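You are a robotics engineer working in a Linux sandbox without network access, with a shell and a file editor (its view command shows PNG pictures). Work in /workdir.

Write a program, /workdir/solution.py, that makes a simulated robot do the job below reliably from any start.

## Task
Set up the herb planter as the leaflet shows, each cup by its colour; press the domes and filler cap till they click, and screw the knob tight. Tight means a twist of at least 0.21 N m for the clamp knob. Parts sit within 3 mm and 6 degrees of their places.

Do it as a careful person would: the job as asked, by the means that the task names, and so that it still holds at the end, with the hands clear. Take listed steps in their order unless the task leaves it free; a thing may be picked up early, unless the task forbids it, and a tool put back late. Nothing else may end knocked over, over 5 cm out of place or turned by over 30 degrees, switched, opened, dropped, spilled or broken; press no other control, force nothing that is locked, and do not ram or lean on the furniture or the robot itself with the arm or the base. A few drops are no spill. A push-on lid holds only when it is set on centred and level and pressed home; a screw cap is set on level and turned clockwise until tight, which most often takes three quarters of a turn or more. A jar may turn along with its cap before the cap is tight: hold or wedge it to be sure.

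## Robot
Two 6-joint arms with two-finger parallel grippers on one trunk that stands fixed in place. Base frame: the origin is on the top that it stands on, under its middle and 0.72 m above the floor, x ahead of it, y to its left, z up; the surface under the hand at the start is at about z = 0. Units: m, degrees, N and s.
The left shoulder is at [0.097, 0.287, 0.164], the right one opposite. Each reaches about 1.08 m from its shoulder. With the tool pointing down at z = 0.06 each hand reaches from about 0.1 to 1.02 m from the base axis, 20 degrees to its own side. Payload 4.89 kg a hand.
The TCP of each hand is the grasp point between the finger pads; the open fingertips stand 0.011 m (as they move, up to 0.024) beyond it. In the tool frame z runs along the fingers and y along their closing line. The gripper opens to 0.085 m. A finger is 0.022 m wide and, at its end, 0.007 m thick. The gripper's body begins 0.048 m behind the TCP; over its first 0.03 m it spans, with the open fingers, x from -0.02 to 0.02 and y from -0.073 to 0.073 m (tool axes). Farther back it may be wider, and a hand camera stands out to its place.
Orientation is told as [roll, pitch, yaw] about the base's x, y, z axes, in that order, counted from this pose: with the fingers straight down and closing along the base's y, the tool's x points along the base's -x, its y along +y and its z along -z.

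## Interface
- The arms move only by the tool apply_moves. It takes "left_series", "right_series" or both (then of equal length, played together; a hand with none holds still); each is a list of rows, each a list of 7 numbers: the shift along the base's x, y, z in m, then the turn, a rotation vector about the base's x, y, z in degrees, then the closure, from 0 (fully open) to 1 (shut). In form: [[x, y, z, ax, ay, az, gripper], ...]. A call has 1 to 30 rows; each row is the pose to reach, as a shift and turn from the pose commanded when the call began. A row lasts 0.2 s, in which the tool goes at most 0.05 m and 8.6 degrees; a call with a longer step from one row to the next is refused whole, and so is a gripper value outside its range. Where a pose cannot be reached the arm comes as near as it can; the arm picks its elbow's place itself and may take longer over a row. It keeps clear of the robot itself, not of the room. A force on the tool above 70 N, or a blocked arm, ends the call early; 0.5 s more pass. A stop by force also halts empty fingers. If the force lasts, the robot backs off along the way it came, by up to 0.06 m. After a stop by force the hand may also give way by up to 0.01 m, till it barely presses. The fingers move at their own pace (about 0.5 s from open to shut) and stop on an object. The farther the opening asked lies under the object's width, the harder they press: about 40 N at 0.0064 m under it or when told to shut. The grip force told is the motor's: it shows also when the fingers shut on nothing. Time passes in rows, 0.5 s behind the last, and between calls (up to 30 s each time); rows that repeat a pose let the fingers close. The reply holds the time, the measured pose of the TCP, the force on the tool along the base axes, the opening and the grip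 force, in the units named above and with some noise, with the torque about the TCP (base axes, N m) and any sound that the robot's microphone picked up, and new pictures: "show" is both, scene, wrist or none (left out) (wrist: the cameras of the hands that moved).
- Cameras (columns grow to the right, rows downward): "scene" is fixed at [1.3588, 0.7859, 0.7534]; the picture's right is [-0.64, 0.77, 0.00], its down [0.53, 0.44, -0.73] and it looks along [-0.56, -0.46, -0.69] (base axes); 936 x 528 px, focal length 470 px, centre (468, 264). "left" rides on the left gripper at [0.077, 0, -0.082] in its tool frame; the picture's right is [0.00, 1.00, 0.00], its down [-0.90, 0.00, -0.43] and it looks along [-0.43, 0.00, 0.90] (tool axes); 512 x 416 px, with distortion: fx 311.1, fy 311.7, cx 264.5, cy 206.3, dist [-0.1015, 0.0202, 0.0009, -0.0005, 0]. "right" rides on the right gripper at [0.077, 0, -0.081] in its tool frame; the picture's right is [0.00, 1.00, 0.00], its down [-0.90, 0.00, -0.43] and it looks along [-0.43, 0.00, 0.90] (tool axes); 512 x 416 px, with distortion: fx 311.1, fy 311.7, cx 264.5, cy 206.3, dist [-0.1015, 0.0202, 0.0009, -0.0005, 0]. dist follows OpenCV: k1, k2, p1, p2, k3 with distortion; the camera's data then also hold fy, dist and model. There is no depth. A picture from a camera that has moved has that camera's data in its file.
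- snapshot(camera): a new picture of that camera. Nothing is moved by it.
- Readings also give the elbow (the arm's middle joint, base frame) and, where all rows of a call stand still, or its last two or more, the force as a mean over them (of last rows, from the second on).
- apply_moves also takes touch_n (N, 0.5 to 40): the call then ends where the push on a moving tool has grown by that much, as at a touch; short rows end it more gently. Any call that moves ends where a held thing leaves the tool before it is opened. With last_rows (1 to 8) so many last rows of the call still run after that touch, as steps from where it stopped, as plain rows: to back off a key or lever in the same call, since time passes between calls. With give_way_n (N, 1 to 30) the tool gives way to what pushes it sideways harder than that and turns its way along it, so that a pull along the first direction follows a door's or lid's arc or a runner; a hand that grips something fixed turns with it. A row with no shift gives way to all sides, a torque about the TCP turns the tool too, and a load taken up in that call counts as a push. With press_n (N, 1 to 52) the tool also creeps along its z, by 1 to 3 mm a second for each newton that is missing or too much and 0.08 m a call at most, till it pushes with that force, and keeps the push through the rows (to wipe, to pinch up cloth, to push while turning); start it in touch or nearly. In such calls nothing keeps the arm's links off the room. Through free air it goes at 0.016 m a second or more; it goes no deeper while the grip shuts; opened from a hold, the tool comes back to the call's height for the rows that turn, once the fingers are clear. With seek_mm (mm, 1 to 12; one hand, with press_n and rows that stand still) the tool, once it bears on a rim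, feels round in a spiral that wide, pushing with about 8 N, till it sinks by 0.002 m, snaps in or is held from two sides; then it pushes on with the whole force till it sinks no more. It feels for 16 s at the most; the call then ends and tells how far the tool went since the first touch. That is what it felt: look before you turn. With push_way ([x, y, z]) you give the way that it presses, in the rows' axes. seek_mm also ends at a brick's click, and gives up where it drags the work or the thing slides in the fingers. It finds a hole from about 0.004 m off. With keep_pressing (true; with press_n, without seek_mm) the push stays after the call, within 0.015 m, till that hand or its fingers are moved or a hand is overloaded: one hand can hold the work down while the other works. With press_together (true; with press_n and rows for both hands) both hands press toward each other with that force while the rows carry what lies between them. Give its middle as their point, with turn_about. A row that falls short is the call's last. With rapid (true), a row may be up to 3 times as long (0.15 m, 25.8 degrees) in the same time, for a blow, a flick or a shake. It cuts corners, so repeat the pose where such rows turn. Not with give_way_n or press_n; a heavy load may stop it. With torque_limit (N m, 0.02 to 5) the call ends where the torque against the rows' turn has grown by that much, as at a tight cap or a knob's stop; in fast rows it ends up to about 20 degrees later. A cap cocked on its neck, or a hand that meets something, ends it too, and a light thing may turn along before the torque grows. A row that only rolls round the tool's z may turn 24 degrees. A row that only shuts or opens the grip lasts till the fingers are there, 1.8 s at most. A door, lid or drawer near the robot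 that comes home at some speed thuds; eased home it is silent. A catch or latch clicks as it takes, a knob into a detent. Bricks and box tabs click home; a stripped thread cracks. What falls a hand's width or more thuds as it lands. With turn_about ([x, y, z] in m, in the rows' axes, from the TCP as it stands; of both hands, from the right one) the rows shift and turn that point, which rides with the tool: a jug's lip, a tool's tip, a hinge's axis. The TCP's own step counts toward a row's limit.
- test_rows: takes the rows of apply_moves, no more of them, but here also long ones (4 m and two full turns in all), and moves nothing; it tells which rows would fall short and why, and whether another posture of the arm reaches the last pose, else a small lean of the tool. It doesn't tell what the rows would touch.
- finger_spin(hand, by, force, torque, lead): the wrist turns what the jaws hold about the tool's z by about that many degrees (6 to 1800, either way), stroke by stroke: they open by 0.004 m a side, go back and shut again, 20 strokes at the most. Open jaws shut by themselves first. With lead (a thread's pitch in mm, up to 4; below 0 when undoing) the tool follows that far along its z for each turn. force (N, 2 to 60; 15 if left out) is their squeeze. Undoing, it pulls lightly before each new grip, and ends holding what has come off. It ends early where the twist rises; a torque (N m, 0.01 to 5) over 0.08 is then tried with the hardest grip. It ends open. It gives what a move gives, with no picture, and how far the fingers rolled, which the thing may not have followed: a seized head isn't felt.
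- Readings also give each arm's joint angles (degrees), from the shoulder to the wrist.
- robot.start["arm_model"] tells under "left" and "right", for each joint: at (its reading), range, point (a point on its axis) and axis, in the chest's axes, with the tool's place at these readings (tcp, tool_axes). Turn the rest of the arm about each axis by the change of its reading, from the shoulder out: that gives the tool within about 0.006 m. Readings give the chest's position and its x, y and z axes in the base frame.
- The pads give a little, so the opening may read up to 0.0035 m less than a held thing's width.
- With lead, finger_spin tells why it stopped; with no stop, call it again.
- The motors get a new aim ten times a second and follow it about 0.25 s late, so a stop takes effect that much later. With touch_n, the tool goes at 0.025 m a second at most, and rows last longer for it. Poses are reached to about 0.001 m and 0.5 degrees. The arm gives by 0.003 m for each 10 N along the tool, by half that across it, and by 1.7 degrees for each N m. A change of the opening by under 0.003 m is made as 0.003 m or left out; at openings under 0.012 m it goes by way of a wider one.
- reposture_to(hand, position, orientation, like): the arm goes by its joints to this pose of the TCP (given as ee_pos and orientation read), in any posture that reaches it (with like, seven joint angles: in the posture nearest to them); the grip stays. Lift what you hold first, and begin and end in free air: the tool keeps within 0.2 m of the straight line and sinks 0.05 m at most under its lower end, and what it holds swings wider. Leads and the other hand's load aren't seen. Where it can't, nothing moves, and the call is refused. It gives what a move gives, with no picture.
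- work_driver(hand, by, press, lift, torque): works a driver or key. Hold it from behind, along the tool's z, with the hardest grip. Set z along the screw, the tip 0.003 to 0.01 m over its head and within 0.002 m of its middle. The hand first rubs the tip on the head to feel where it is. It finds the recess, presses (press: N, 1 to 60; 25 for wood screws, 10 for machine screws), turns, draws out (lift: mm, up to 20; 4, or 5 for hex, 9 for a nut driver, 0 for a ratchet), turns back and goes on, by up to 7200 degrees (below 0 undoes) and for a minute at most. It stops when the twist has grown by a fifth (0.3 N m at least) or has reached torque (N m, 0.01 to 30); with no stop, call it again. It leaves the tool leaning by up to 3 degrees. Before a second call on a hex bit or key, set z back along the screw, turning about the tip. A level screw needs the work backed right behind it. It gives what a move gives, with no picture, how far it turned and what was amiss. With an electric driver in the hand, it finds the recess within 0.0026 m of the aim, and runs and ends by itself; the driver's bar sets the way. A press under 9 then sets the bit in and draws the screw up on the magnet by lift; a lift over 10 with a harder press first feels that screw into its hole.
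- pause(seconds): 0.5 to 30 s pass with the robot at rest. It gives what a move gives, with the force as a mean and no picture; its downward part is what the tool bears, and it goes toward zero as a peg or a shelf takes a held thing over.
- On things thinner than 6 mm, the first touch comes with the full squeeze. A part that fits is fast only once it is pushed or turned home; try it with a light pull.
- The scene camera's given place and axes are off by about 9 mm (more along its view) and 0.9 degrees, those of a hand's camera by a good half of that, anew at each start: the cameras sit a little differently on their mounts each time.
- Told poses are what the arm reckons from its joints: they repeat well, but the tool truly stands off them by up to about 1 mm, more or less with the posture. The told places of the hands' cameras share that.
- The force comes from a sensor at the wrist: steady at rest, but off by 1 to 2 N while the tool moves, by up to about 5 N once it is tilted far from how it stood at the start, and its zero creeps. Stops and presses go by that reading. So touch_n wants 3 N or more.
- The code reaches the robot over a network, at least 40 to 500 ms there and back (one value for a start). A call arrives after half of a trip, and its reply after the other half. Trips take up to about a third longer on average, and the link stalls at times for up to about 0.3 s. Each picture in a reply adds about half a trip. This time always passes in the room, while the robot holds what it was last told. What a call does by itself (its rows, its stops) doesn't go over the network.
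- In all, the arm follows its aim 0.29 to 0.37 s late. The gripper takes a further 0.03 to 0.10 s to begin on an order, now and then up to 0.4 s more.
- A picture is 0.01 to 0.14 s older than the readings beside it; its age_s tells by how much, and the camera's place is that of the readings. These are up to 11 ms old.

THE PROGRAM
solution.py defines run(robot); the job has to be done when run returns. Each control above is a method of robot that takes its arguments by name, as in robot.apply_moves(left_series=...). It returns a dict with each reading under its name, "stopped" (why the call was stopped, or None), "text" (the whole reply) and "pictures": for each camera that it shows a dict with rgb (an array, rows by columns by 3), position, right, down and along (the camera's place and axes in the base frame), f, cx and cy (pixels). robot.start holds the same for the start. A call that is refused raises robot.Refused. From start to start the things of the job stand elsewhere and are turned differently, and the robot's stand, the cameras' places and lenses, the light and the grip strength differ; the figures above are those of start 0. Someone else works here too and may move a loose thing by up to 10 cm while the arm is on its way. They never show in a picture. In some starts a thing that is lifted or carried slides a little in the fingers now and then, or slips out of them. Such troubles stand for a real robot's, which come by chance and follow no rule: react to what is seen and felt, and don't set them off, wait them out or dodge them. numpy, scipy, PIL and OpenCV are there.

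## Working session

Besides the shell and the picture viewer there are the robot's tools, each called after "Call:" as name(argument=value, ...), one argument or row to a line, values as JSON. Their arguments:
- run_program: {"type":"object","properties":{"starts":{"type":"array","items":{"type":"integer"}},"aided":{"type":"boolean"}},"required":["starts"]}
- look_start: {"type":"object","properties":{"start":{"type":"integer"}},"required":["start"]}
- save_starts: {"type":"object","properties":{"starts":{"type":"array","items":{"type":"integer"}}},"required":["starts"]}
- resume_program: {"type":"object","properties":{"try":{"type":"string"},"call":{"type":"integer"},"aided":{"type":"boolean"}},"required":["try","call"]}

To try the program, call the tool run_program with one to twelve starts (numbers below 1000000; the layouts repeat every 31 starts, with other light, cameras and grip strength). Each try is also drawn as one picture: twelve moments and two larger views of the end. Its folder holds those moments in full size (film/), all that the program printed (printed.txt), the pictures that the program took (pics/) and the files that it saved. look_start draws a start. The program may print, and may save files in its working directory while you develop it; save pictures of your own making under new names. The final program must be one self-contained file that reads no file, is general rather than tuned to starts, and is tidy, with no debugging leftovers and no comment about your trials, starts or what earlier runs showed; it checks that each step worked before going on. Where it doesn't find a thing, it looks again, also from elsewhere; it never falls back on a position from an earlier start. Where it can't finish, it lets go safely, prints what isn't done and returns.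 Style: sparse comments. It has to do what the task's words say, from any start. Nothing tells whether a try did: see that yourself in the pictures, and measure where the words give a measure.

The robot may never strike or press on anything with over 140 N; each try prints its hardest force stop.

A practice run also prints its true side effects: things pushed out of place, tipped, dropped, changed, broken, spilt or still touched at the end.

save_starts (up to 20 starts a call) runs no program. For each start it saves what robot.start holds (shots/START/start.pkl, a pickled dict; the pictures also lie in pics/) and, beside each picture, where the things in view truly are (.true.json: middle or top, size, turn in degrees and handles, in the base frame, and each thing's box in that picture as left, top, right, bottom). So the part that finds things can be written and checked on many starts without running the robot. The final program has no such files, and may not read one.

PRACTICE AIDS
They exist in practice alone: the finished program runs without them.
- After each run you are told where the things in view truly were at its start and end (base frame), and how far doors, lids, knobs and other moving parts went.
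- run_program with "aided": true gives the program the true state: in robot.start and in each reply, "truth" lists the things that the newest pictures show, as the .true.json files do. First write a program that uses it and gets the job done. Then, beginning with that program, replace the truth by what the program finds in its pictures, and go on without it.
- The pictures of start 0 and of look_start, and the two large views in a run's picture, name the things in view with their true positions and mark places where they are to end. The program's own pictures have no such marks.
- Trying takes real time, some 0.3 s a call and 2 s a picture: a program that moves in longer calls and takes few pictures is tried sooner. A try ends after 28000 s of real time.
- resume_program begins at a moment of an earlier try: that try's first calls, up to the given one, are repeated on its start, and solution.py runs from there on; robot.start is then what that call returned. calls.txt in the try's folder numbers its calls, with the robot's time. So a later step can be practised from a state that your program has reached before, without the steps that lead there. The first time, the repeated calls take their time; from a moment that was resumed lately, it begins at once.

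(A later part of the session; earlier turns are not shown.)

```bash
cd /workdir && cat src/a_geo.py; for s in runs/016_*; do echo == $s; grep -E "sweep|twist|regrip" $s/log.txt | tail -8 | cut -c1-170; done | head -70
```

```text
"""Assembles the herb planter: pump, deck, cups, pellets, domes, stick, cap, post, lamp, knob."""
import heapq
import itertools
import re

import cv2
import numpy as np
from scipy import ndimage
from scipy.optimize import linprog
from scipy.spatial import ConvexHull
from scipy.spatial.transform import Rotation

MM = 0.001
X, Y, Z = np.eye(3)
DOWN = np.diag([-1.0, 1.0, -1.0])

# Hue and its half-width, then the ranges of saturation and log brightness, all relative to the table's grey.
TINTS = {"blue": (-133, 20, 0.14, 9, -9, 9), "purple": (-80, 28, 0.11, 9, -9, 9), "yellow": (47, 16, 0.28, 9, -9, 9),
         "orange": (16, 10, 0.32, 9, -9, 9), "red": (0, 8, 0.2, 9, -1.3, 9), "teal": (180, 22, 0.1, 9, -9, 9),
         "lime": (120, 22, 0.17, 9, -1.1, 9), "green": (115, 36, 0.05, 0.21, -9, 9),
         "brown": (19, 10, 0.11, 0.33, -9, -0.25), "wood": (33, 13, 0.11, 0.28, -0.8, 9)}


# ---------------------------------------------------------------- geometry

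def unit(v):
    v = np.asarray(v, float)
    return v / (np.linalg.norm(v) + 1e-12)


def turn(vector):
    return Rotation.from_rotvec(vector, degrees=True).as_matrix()


def turn_of(matrix):
    return Rotation.from_matrix(matrix).as_rotvec(degrees=True)


def about_z(degrees):
    return turn([0, 0, degrees])


def angle_between(a, b):
    return np.degrees(np.arccos(np.clip(unit(a) @ unit(b), -1, 1)))


def align(a, b):
    """The shortest rotation that takes direction a to b."""
    axis = np.cross(a, b)
    if np.linalg.norm(axis) < 1e-9:
        axis = np.cross(a, [0.36, 0.48, 0.8])
    return turn(unit(axis) * angle_between(a, b))


def heading(v):
    return np.degrees(np.arctan2(v[1], v[0]))


def wrap(degrees, period=360):
    return (degrees + period / 2) % period - period / 2


def spread(a, b):
    return np.linalg.norm((np.asarray(a) - b)[..., :2], axis=-1)


class Pose:
    def __init__(self, p=(0, 0, 0), R=np.eye(3)):
        self.p, self.R = np.array(p, float), np.array(R, float)

    def __matmul__(self, other):
        return Pose(self.R @ other.p + self.p, self.R @ other.R)

    def __call__(self, points):
        return np.asarray(points, float) @ self.R.T + self.p

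    def local(self, points):
        return (np.asarray(points, float) - self.p) @ self.R

    def shifted(self, d):
        return Pose(self.p + d, self.R)

    def nudged(self, step):
        return self @ Pose(step[:3], Rotation.from_rotvec(step[3:]).as_matrix())

    def toward(self, other, t):
        return Pose(self.p + t * (other.p - self.p), turn(t * turn_of(other.R @ self.R.T)) @ self.R)

    @property
    def inv(self):
        return Pose(-self.R.T @ self.p, self.R.T)

    @property
    def axis(self):
        return self.R[:, 2]

    @property
    def yaw(self):
        return heading(self.R[:, 0])

    @property
    def tilt(self):
        return angle_between(self.axis, Z)


class View:
    """A picture with its camera; `mount` corrects the camera's told pose, `grey` is the table's colour."""

    def __init__(self, picture, mount=None, grey=None):
        u, _, vt = np.linalg.svd(np.array([picture["right"], picture["down"], picture["along"]], float).T)
        self.told = Pose(picture["position"], u @ vt)
        self.pose, self.grey, self.tints = self.told @ (mount or Pose()), grey, {}
        self.focal = np.array([picture["f"], picture.get("fy", picture["f"])], float)
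        self.centre = np.array([picture["cx"], picture["cy"]], float)
        self.dist = np.array(picture.get("dist", np.zeros(5)), float)
        self.rgb = np.ascontiguousarray(np.asarray(picture["rgb"], np.uint8)[..., :3])
        self.smooth = cv2.GaussianBlur(self.rgb.astype(np.float32), (0, 0), 0.6)
        self.clear = np.pad(np.ones(np.array(self.rgb.shape[:2]) - 4, np.uint8), 2)

    def cover(self, mask, margin):
        self.clear[cv2.dilate(mask.astype(np.uint8), np.ones((2 * margin + 1,) * 2)) > 0] = 0

    def tint(self, name):
        """How well each pixel has the named colour, from 0 to 255."""
        if not self.tints:
            self.tints = tints(self.smooth, self.grey)
        return self.tints[name]

    def excess(self, name, inside, outside):
        """How much more of a colour some pixels have than others, from -1 to 1; glass is cooler or brighter."""
        def more(tint):
            return sample(self.tint(tint), inside) / 255 - sample(self.tint(tint), outside) / 255

        return np.clip(10 * np.maximum(more("cool"), more("light")), -1, 1) if name == "glass" else more(name)

    def shows(self, points):
        return (sample(self.clear, self.project(points)) > 0) & (self.pose.local(points)[..., 2] > 0.03)

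    def pixels(self, local):
        depth = np.maximum(local[..., 2], 1e-3)
        x, y = local[..., 0] / depth, local[..., 1] / depth
        k1, k2, p1, p2, k3 = self.dist
        r = np.minimum(x * x + y * y, 3.0)
        gain = 1 + r * (k1 + r * (k2 + r * k3))
        uv = np.stack([x * gain + 2 * p1 * x * y + p2 * (r + 2 * x * x),
                       y * gain + p1 * (r + 2 * y * y) + 2 * p2 * x * y], -1)
        return np.clip(uv * self.focal + self.centre, -3000, 3000)

    def project(self, points):
        return self.pixels(self.pose.local(points))

    def rays(self, uv):
        uv = np.asarray(uv, float)
        matrix = np.diag([*self.focal, 1.0])
        matrix[:2, 2] = self.centre
        flat = cv2.undistortPointsIter(uv.reshape(-1, 1, 2), matrix, self.dist, None, None, (3, 20, 1e-7))
        flat = flat.reshape(-1, 2)
        return (np.c_[flat, np.ones(len(flat))] @ self.pose.R.T).reshape(uv.shape[:-1] + (3,))


def sample(image, uv):
    flat = np.asarray(uv, np.float32).reshape(-1, 2)
    n = len(flat)
    grid = np.zeros((n // 1024 + 1, 1024, 2), np.float32)
    grid.reshape(-1, 2)[:n] = flat
    out = cv2.remap(image, grid, None, cv2.INTER_LINEAR, borderValue=0)
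    return out.reshape((-1,) + image.shape[2:])[:n].reshape(np.shape(uv)[:-1] + image.shape[2:])


def band(values, low, high, soft):
    return np.clip(np.minimum(values - low, high - values) / soft + 0.5, 0, 1)


def tints(rgb, grey):
    r, g, b = np.moveaxis((rgb + 4) / np.float32(grey), -1, 0)
    total = r + g + b
    x, y = (r - (g + b) / 2) / total, 0.866 * (g - b) / total
    hue, strength, light = np.degrees(np.arctan2(y, x)), np.hypot(x, y), np.log(total / 3)
    maps = {name: band(np.abs(wrap(hue - middle)), -99, half, 0.6 * half) * band(strength, low, high, 0.3 * low + 0.02)
            * band(light, dim, bright, 0.25) for name, (middle, half, low, high, dim, bright) in TINTS.items()}
    maps["table"] = band(strength, -1, 0.035, 0.02) * band(light, -0.55, 0.35, 0.2)
    maps["black"] = band(strength, -1, 0.12, 0.05) * band(light, -9, -0.5, 0.3)
    maps["white"] = band(strength, -1, 0.09, 0.04) * band(light, 0.3, 9, 0.2)
    maps["metal"] = band(strength, -1, 0.14, 0.05) * band(x, 0.02, 1, 0.02) * band(light, -0.3, 9, 0.3)
    maps["glass"] = band(strength, -1, 0.09, 0.04) * band(y, -0.03, 0.032, 0.015) * np.maximum(
        band(x - 0.03 * light, -1, -0.02, 0.02) * band(light, -0.15, 9, 0.2), 0.8 * band(light, 0.25, 9, 0.25))
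    maps["cool"], maps["light"] = np.clip((0.24 - x) / 0.4, 0, 1), np.clip(light / 4 + 0.6, 0, 1)
    maps["brown"] *= band(light + 0.07 * (hue - 21), -9, -0.3, 0.3)
    return {name: np.uint8(255 * m) for name, m in maps.items()}
== runs/016_start1
== runs/016_start10
136 362s regrip left -2.46 q 167.7 w 28.8 [10.  3.  1.] [ 0.  -1.7 -0.3] 
138 374s sweep left -3.46 q -31.5 w 28.8 [-5.  2. -2.] [ 0.1 -0.5  0.9] stopped in row 22 (left hand): the torque grew by the amount asked; th
143 382s twist 0.15 left -3.46 q 98.2 w 29.9 [-3.  6.  7.] [0.1 0.2 0.5] stopped in row 5 (left hand): the torque grew by the amount asked; the
147 386s twist 0.22 left -3.35 q 96.8 w 29.9 [-7.  8. 10.] [-0.2  0.5 -0.3] stopped in row 4 (left hand): the torque grew by the amount asked; the
151 392s twist 0.3 left -3.25 q 93.6 w 29.9 [-2.  2. 12.] [-0.4  0.6  0.1] stopped in row 7 (left hand): the torque grew by the amount asked; the
155 401s twist 0.4 left -3.25 q 81.0 w 29.2 [ 4. -3. 15.] [-0.2  0.5  0.1] stopped in row 20 (left hand): the torque grew by the amount asked; th
159 409s twist 0.5 left -2.95 q 71.4 w 28.8 [-3. -3.  2.] [0.3 0.4 0.2] stopped in row 17 (left hand): the torque grew by the amount asked; th
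164 423s twist 0.7 left -3.05 q 47.4 w 29.2 [-7.  8. 45.] [1.6 0.2 1.1] 
== runs/016_start11
== runs/016_start13
272 663s twist 0.5 left 0.96 q 70.1 w 29.1 [-4.  9. 33.] [ 2.   0.2 -0.3] 
313 740s regrip left -0.25 q 167.6 w 29.4 [-6.  2.  0.] [-0.2  0.4  1. ] 
314 741s sweep left -0.35 q 165.4 w 29.4 [ -8.  -2. -14.] [0.3 0.2 0.3] stopped in row 3 (left hand): the torque grew by the amount asked; the
319 748s twist 0.15 left -1.05 q 98.9 w 29.4 [7. 5. 9.] [ 0.5 -0.9  0.1] stopped in row 4 (left hand): the torque grew by the amount asked; the
323 753s twist 0.22 left -0.85 q 98.2 w 29.4 [ 3.  2. 13.] [ 0.3 -0.8 -0.1] stopped in row 4 (left hand): the torque grew by the amount asked; the
327 758s twist 0.3 left -0.25 q 97.4 w 30.1 [ 0.  5. 10.] [ 0.  -0.5 -0.1] stopped in row 4 (left hand): the torque grew by the amount asked; the
331 764s twist 0.4 left -0.25 q 94.5 w 30.1 [6. 2. 7.] [-0.1 -0.8 -0.5] stopped in row 7 (left hand): the torque grew by the amount asked; the
336 779s twist 0.5 left -0.45 q 70.3 w 28.8 [ 6. 10. 39.] [-2.7 -1.   0.1] 
== runs/016_start19
145 405s regrip left -4.43 q 168.1 w 29.0 [ 0. -2.  0.] [0.1 0.3 1. ] 
147 418s sweep left -5.13 q -35.2 w 29.0 [ -2.  -4. -20.] [1.4 0.2 0.6] stopped in row 23 (left hand): the torque grew by the amount asked; th
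152 426s twist 0.15 left -5.03 q 99.1 w 30.1 [-4.  5.  0.] [ 0.7  0.3 -0.1] stopped in row 4 (left hand): the torque grew by the amount asked; the
156 430s twist 0.22 left -4.73 q 97.7 w 30.1 [ 0.  6. -1.] [0.3 0.1 0.4] stopped in row 5 (left hand): the torque grew by the amount asked; the
160 436s twist 0.3 left -4.63 q 94.1 w 30.1 [7. 5. 5.] [ 0.4 -1.1 -0.1] stopped in row 8 (left hand): the torque grew by the amount asked; the
164 448s twist 0.4 left -4.53 q 75.1 w 29.0 [-2. -8.  4.] [-0.8  0.1  0.7] stopped in row 30 (left hand): the torque grew by the amount asked; th
168 456s twist 0.5 left -4.43 q 66.3 w 28.7 [  3. -13.   2.] [-0.9  0.3  0.1] stopped in row 15 (left hand): the torque grew by the amount asked; th
173 471s twist 0.7 left -4.43 q 42.2 w 29.0 [ 3. -5. 43.] [-0.9  3.   0.3] 
== runs/016_start2
137 358s regrip left -4.45 q 167.8 w 29.1 [ 4. -4.  1.] [-0.3  0.  -0.4] 
140 376s sweep left -5.45 q -110.3 w 29.1 [10. -3.  0.] [-0.2 -0.6  0.5] stopped in row 12 (left hand): the torque grew by the amount asked; th
146 386s twist 0.15 left -5.05 q 98.2 w 29.1 [ 2. -4. 11.] [-0.7  0.   0.2] stopped in row 4 (left hand): the torque grew by the amount asked; the
150 390s twist 0.22 left -4.85 q 97.1 w 29.1 [ 2. -6. 10.] [-0.8  0.3 -0.2] stopped in row 4 (left hand): the torque grew by the amount asked; the
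154 395s twist 0.3 left -4.75 q 94.9 w 29.1 [ 1.  0. 15.] [-0.6  0.5  0. ] stopped in row 5 (left hand): the torque grew by the amount asked; the
158 402s twist 0.4 left -4.65 q 88.4 w 29.1 [ 4.  1. 12.] [ 0.4  0.2 -0.3] stopped in row 12 (left hand): the torque grew by the amount asked; th
162 411s twist 0.5 left -4.65 q 77.8 w 29.4 [ 4. -5. 16.] [ 0.2  0.  -0.2] stopped in row 18 (left hand): the torque grew by the amount asked; th
167 425s twist 0.7 left -4.65 q 53.3 w 29.1 [-3. -8. 36.] [ 2.9  1.1 -0.2] 
== runs/016_start3
113 230s regrip left 11.34 q 167.7 w 0.0 [9. 9. 0.] [ 0.6 -0.5 -0.9] 
== runs/016_start4
149 377s sweep left -2.68 q -161.6 w 29.3 [30. 10.  7.] [-1.9  1.3  2.7] 
153 390s regrip left -2.97 q 167.7 w 29.5 [ -2. -10.   3.] [-0.5  0.5  0.4] 
155 402s sweep left -4.14 q -42.9 w 29.3 [ -1.  -9. -18.] [0.5 0.6 0. ] stopped in row 25 (left hand): the torque grew by the amount asked; th
160 410s twist 0.15 left -4.25 q 97.0 w 29.5 [-1. -4.  7.] [-0.5  0.3 -0.2] stopped in row 4 (left hand): the torque grew by the amount asked; the
164 414s twist 0.22 left -4.15 q 96.2 w 29.5 [ 2. -8.  5.] [-0.7  0.1 -0.1] stopped in row 4 (left hand): the torque grew by the amount asked; the
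168 418s twist 0.3 left -4.04 q 94.4 w 29.5 [-4. -7. 13.] [-0.5  1.1 -0.6] stopped in row 4 (left hand): the torque grew by the amount asked; the
172 424s twist 0.4 left -3.66 q 89.3 w 30.0 [-1. -8.  9.] [-0.2  1.   0.3] stopped in row 11 (left hand): the torque grew by the amount asked; th
177 438s twist 0.5 left -3.79 q 65.7 w 28.8 [ -7. -17.  52.] [0.2 3.1 0.2] 
== runs/016_start6
159 415s regrip left -5.46 q 168.0 w 28.9 [ 7. -6.  2.] [ 0.1 -0.5  0.4] 
161 427s sweep left -6.16 q -29.2 w 28.9 [  6.   8. -20.] [ 1.8 -0.8  0.3] stopped in row 22 (left hand): the torque grew by the amount asked; th
166 435s twist 0.15 left -5.86 q 98.2 w 30.0 [10. -4.  7.] [-0.4 -0.6 -0.5] stopped in row 5 (left hand): the torque grew by the amount asked; the
170 440s twist 0.22 left -5.76 q 96.8 w 29.6 [15. -1. 12.] [-0.4 -0.6 -0.4] stopped in row 4 (left hand): the torque grew by the amount asked; the
174 448s twist 0.3 left -5.46 q 86.3 w 29.3 [15. -3.  8.] [-0.3 -0.5 -0.3] stopped in row 18 (left hand): the torque grew by the amount asked; th
178 454s twist 0.4 left -5.66 q 82.0 w 28.9 [20.  2. 22.] [0.1 0.1 0. ] stopped in row 9 (left hand): the torque grew by the amount asked; the
182 461s twist 0.5 left -5.46 q 75.2 w 29.3 [ 8. -6. 16.] [ 0.6  0.1 -0.7] stopped in row 12 (left hand): the torque grew by the amount asked; th
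187 474s twist 0.7 left -5.45 q 51.0 w 29.3 [ 9.  0. 39.] [ 1.6 -0.6 -0.8] 
== runs/016_start7
161 378s sweep left -2.45 q -162.1 w 28.8 [-3. 12.  6.] [0.6 0.7 3.4] 
165 390s regrip left -3.15 q 168.4 w 28.8 [-6.  7.  1.] [0.4 0.5 0.6] 
167 404s sweep left -3.45 q -23.1 w 28.8 [-12.  -4. -20.] [-0.7  0.6  0.5] stopped in row 20 (left hand): the torque grew by the amount asked; th
172 412s twist 0.15 left -3.85 q 98.5 w 29.2 [-1.  4.  2.] [ 0.   0.2 -0.2] stopped in row 5 (left hand): the torque grew by the amount asked; the
176 416s twist 0.22 left -3.75 q 96.9 w 29.2 [-2.  6. 11.] [0.2 0.5 0. ] stopped in row 5 (left hand): the torque grew by the amount asked; the
180 421s twist 0.3 left -3.76 q 93.3 w 29.2 [-6.  2. 11.] [0.4 1.1 0. ] stopped in row 8 (left hand): the torque grew by the amount asked; the
184 428s twist 0.4 left -3.76 q 86.8 w 28.8 [ 5.  7. 14.] [1.  0.2 0. ] stopped in row 12 (left hand): the torque grew by the amount asked; th
189 443s twist 0.5 left -3.77 q 62.4 w 29.2 [ 2.  8. 37.] [ 1.  -1.4  0.2] 
== runs/016_start8
== runs/016_start9
```

```bash
cd /workdir && grep -h -A1 -E "spin" runs/015_*/log.txt | cut -c1-420 | head -50; ls runs/015_start*/ | head -30; grep -n finger_spin runs/015_*/calls.txt | head -20 | cut -c1-250
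```

```text
167 363s spin left 13.3 None | fingers rolled: 360.0 strokes: 3 0.0451 [-3.  4. -1.] [ 0.3  0.2 -0.3] -32.8 {'stopped': None, 'time_s': 362.9, 'fingers rolled': 360.0, 'strokes': 3}
169 393s spin left 13.6 None | fingers rolled: 360.0 strokes: 4 0.0444 [ 0. 11. -1.] [ 0.8 -0.1 -0.3] -32.9 {'stopped': None, 'time_s': 392.9, 'fingers rolled': 360.0, 'strokes': 4}
171 422s spin left 12.8 None | fingers rolled: 360.0 strokes: 4 0.0444 [1. 5. 0.] [ 0.4 -0.1 -0.3] -32.4 {'stopped': None, 'time_s': 422.5, 'fingers rolled': 360.0, 'strokes': 4}
173 452s spin left 12.0 None | fingers rolled: 360.0 strokes: 4 0.0444 [-6.  6. -1.] [ 0.5  0.3 -0.2] -31.9 {'stopped': None, 'time_s': 452.4, 'fingers rolled': 360.0, 'strokes': 4}
175 484s spin left 11.0 None | fingers rolled: 360.0 strokes: 4 0.0444 [-3.  9.  1.] [0.7 0.1 0.3] -31.6 {'stopped': None, 'time_s': 483.5, 'fingers rolled': 360.0, 'strokes': 4}
177 514s spin left 10.1 None | fingers rolled: 360.0 strokes: 4 0.0444 [-2.  5. -1.] [0.4 0.  0.1] -31.6 {'stopped': None, 'time_s': 514.4, 'fingers rolled': 360.0, 'strokes': 4}
179 544s spin left 9.2 None | fingers rolled: 360.0 strokes: 4 0.0444 [-3.  5.  0.] [0.5 0.  0. ] -31.0 {'stopped': None, 'time_s': 544.4, 'fingers rolled': 360.0, 'strokes': 4}
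181 570s spin left 8.8 the twist at the wrist rose to the torque asked for | fingers rolled: 127.0 strokes: 4 stopped: the twist at the wrist rose to the torque asked for 0.0441 [1. 5. 0.] [ 0.5 -0.2  0.1] 13.5 {'stopped': 'the twist at the wrist rose to the torque asked for', 'time_s': 569.8, 'fingers rolled': 127.0, 'strokes': 4}
183 571s gripped 0.029 [3. 7. 1.] [0.7 0.  0.6]
--
153 352s spin left 8.6 the grip shut on nothing | heard: thud fingers rolled: 280.0 strokes: 2 stopped: the grip shut on nothing 0.0 [8. 4. 1.] [ 0.2 -0.6  0.2] 28.0 {'stopped': 'the grip shut on nothing', 'time_s': 351.8, 'heard': 'thud', 'fingers rolled': 280.0, 'strokes': 2}
155 353s gripped 0.0 [ 2. -5.  0.] [-0.4 -0.2  0.2]
--
134 310s spin left 10.7 None | fingers rolled: 360.0 strokes: 4 0.0449 [ 5.  2. -1.] [ 0.3 -0.3 -0.1] -11.8 {'stopped': None, 'time_s': 309.9, 'fingers rolled': 360.0, 'strokes': 4}
136 340s spin left 9.0 None | fingers rolled: 360.0 strokes: 4 0.0449 [ 2. -1. -1.] [ 0.  -0.1  0.1] -10.8 {'stopped': None, 'time_s': 340.2, 'fingers rolled': 360.0, 'strokes': 4}
138 371s spin left 7.8 None | fingers rolled: 360.0 strokes: 4 0.0449 [ 7. -4. -2.] [-0.1 -0.5  0. ] -10.6 {'stopped': None, 'time_s': 371.4, 'fingers rolled': 360.0, 'strokes': 4}
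140 402s spin left 6.3 None | fingers rolled: 360.0 strokes: 4 0.0449 [15. -5.  0.] [-0.4 -1.   0. ] -9.6 {'stopped': None, 'time_s': 402.3, 'fingers rolled': 360.0, 'strokes': 4}
142 434s spin left 5.1 None | fingers rolled: 360.0 strokes: 4 0.0449 [ 4. -4.  0.] [-0.1 -0.2  0.3] -9.7 {'stopped': None, 'time_s': 434.1, 'fingers rolled': 360.0, 'strokes': 4}
144 466s spin left 3.4 None | fingers rolled: 360.0 strokes: 4 0.0449 [  1. -10.  -1.] [-0.5 -0.2  0.5] -9.8 {'stopped': None, 'time_s': 465.6, 'fingers rolled': 360.0, 'strokes': 4}
146 492s spin left 3.5 the twist at the wrist rose to the torque asked for | fingers rolled: 146.0 strokes: 4 stopped: the twist at the wrist rose to the torque asked for 0.0452 [ 3. -6.  0.] [-0.4 -0.1  0.3] 11.2 {'stopped': 'the twist at the wrist rose to the torque asked for', 'time_s': 491.5, 'fingers rolled': 146.0, 'strokes': 4}
148 493s gripped 0.0292 [-9. -4.  1.] [0.2 0.6 1. ]
--
184 373s spin left 9.6 the grip shut on nothing | heard: thud fingers rolled: 200.0 strokes: 2 stopped: the grip shut on nothing 0.0 [ 3. 11. -1.] [ 0.7 -0.1 -0.8] 28.2 {'stopped': 'the grip shut on nothing', 'time_s': 372.7, 'heard': 'thud', 'fingers rolled': 200.0, 'strokes': 2}
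186 374s gripped 0.0 [ 3. 13. -2.] [ 0.8 -0.1 -0.7]
--
236 484s spin left 12.2 None | fingers rolled: 360.0 strokes: 3 0.0448 [-1.  3. -2.] [ 0.2  0.1 -0.2] -78.3 {'stopped': None, 'time_s': 483.8, 'fingers rolled': 360.0, 'strokes': 3}
238 514s heard: thud
238 514s spin left 8.4 the grip shut on nothing | heard: thud fingers rolled: 250.0 strokes: 2 stopped: the grip shut on nothing 0.0 [ 0. 12. -1.] [ 0.8  0.  -0.6] 31.6 {'stopped': 'the grip shut on nothing', 'time_s': 514.0, 'heard': 'thud', 'fingers rolled': 250.0, 'strokes': 2}
240 515s gripped 0.0 [-2. 12. -1.] [ 0.8  0.1 -0.5]
--
155 304s spin left 8.4 the grip shut on nothing | heard: thud fingers rolled: 60.0 strokes: 1 stopped: the grip shut on nothing 0.0 [0. 1. 3.] [ 0.1 -0.1  0.3] 44.4 {'stopped': 'the grip shut on nothing', 'time_s': 304.0, 'heard': 'thud', 'fingers rolled': 60.0, 'strokes': 1}
157 305s gripped 0.0 [-3.  1.  3.] [0.1 0.1 0.3]
--
228 452s spin left 13.2 None | fingers rolled: 360.0 strokes: 3 0.0444 [-7. 11.  0.] [0.8 0.5 0.3] -30.9 {'stopped': None, 'time_s': 452.0, 'fingers rolled': 360.0, 'strokes': 3}
230 472s spin left 9.7 the grip shut on nothing | fingers rolled: 120.0 strokes: 2 stopped: the grip shut on nothing 0.0 [-6.  6.  2.] [0.3 0.4 0.3] 29.2 {'stopped': 'the grip shut on nothing', 'time_s': 472.2, 'fingers rolled': 120.0, 'strokes': 2}
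232 473s gripped 0.0 [-6. 10.  2.] [0.6 0.4 0.2]
runs/015_start12/:
calls.txt
film
film.png
log.txt
looks
pics
printed.txt
solution.py
state1.pkl
state15.pkl
state16.pkl
state17.pkl
state18.pkl

runs/015_start13/:
calls.txt
film
film.png
log.txt
looks
pics
printed.txt
solution.py
state1.pkl
state15.pkl
state16.pkl
state17.pkl
state18.pkl

runs/015_start12/calls.txt:167:167 362.9 s finger_spin
runs/015_start12/calls.txt:169:169 392.9 s finger_spin
runs/015_start12/calls.txt:171:171 422.5 s finger_spin
runs/015_start12/calls.txt:173:173 452.4 s finger_spin
runs/015_start12/calls.txt:175:175 483.5 s finger_spin
runs/015_start12/calls.txt:177:177 514.4 s finger_spin
runs/015_start12/calls.txt:179:179 544.4 s finger_spin
runs/015_start12/calls.txt:181:181 569.8 s finger_spin
runs/015_start13/calls.txt:153:153 351.8 s finger_spin
runs/015_start26/calls.txt:134:134 309.9 s finger_spin
runs/015_start26/calls.txt:136:136 340.2 s finger_spin
runs/015_start26/calls.txt:138:138 371.4 s finger_spin
runs/015_start26/calls.txt:140:140 402.3 s finger_spin
runs/015_start26/calls.txt:142:142 434.1 s finger_spin
runs/015_start26/calls.txt:144:144 465.6 s finger_spin
runs/015_start26/calls.txt:146:146 491.5 s finger_spin
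runs/015_start5/calls.txt:184:184 372.7 s finger_spin
runs/015_start5/calls.txt:236:236 483.8 s finger_spin
runs/015_start5/calls.txt:238:238 514.0 s finger_spin
runs/015_start7/calls.txt:155:155 304.0 s finger_spin
```

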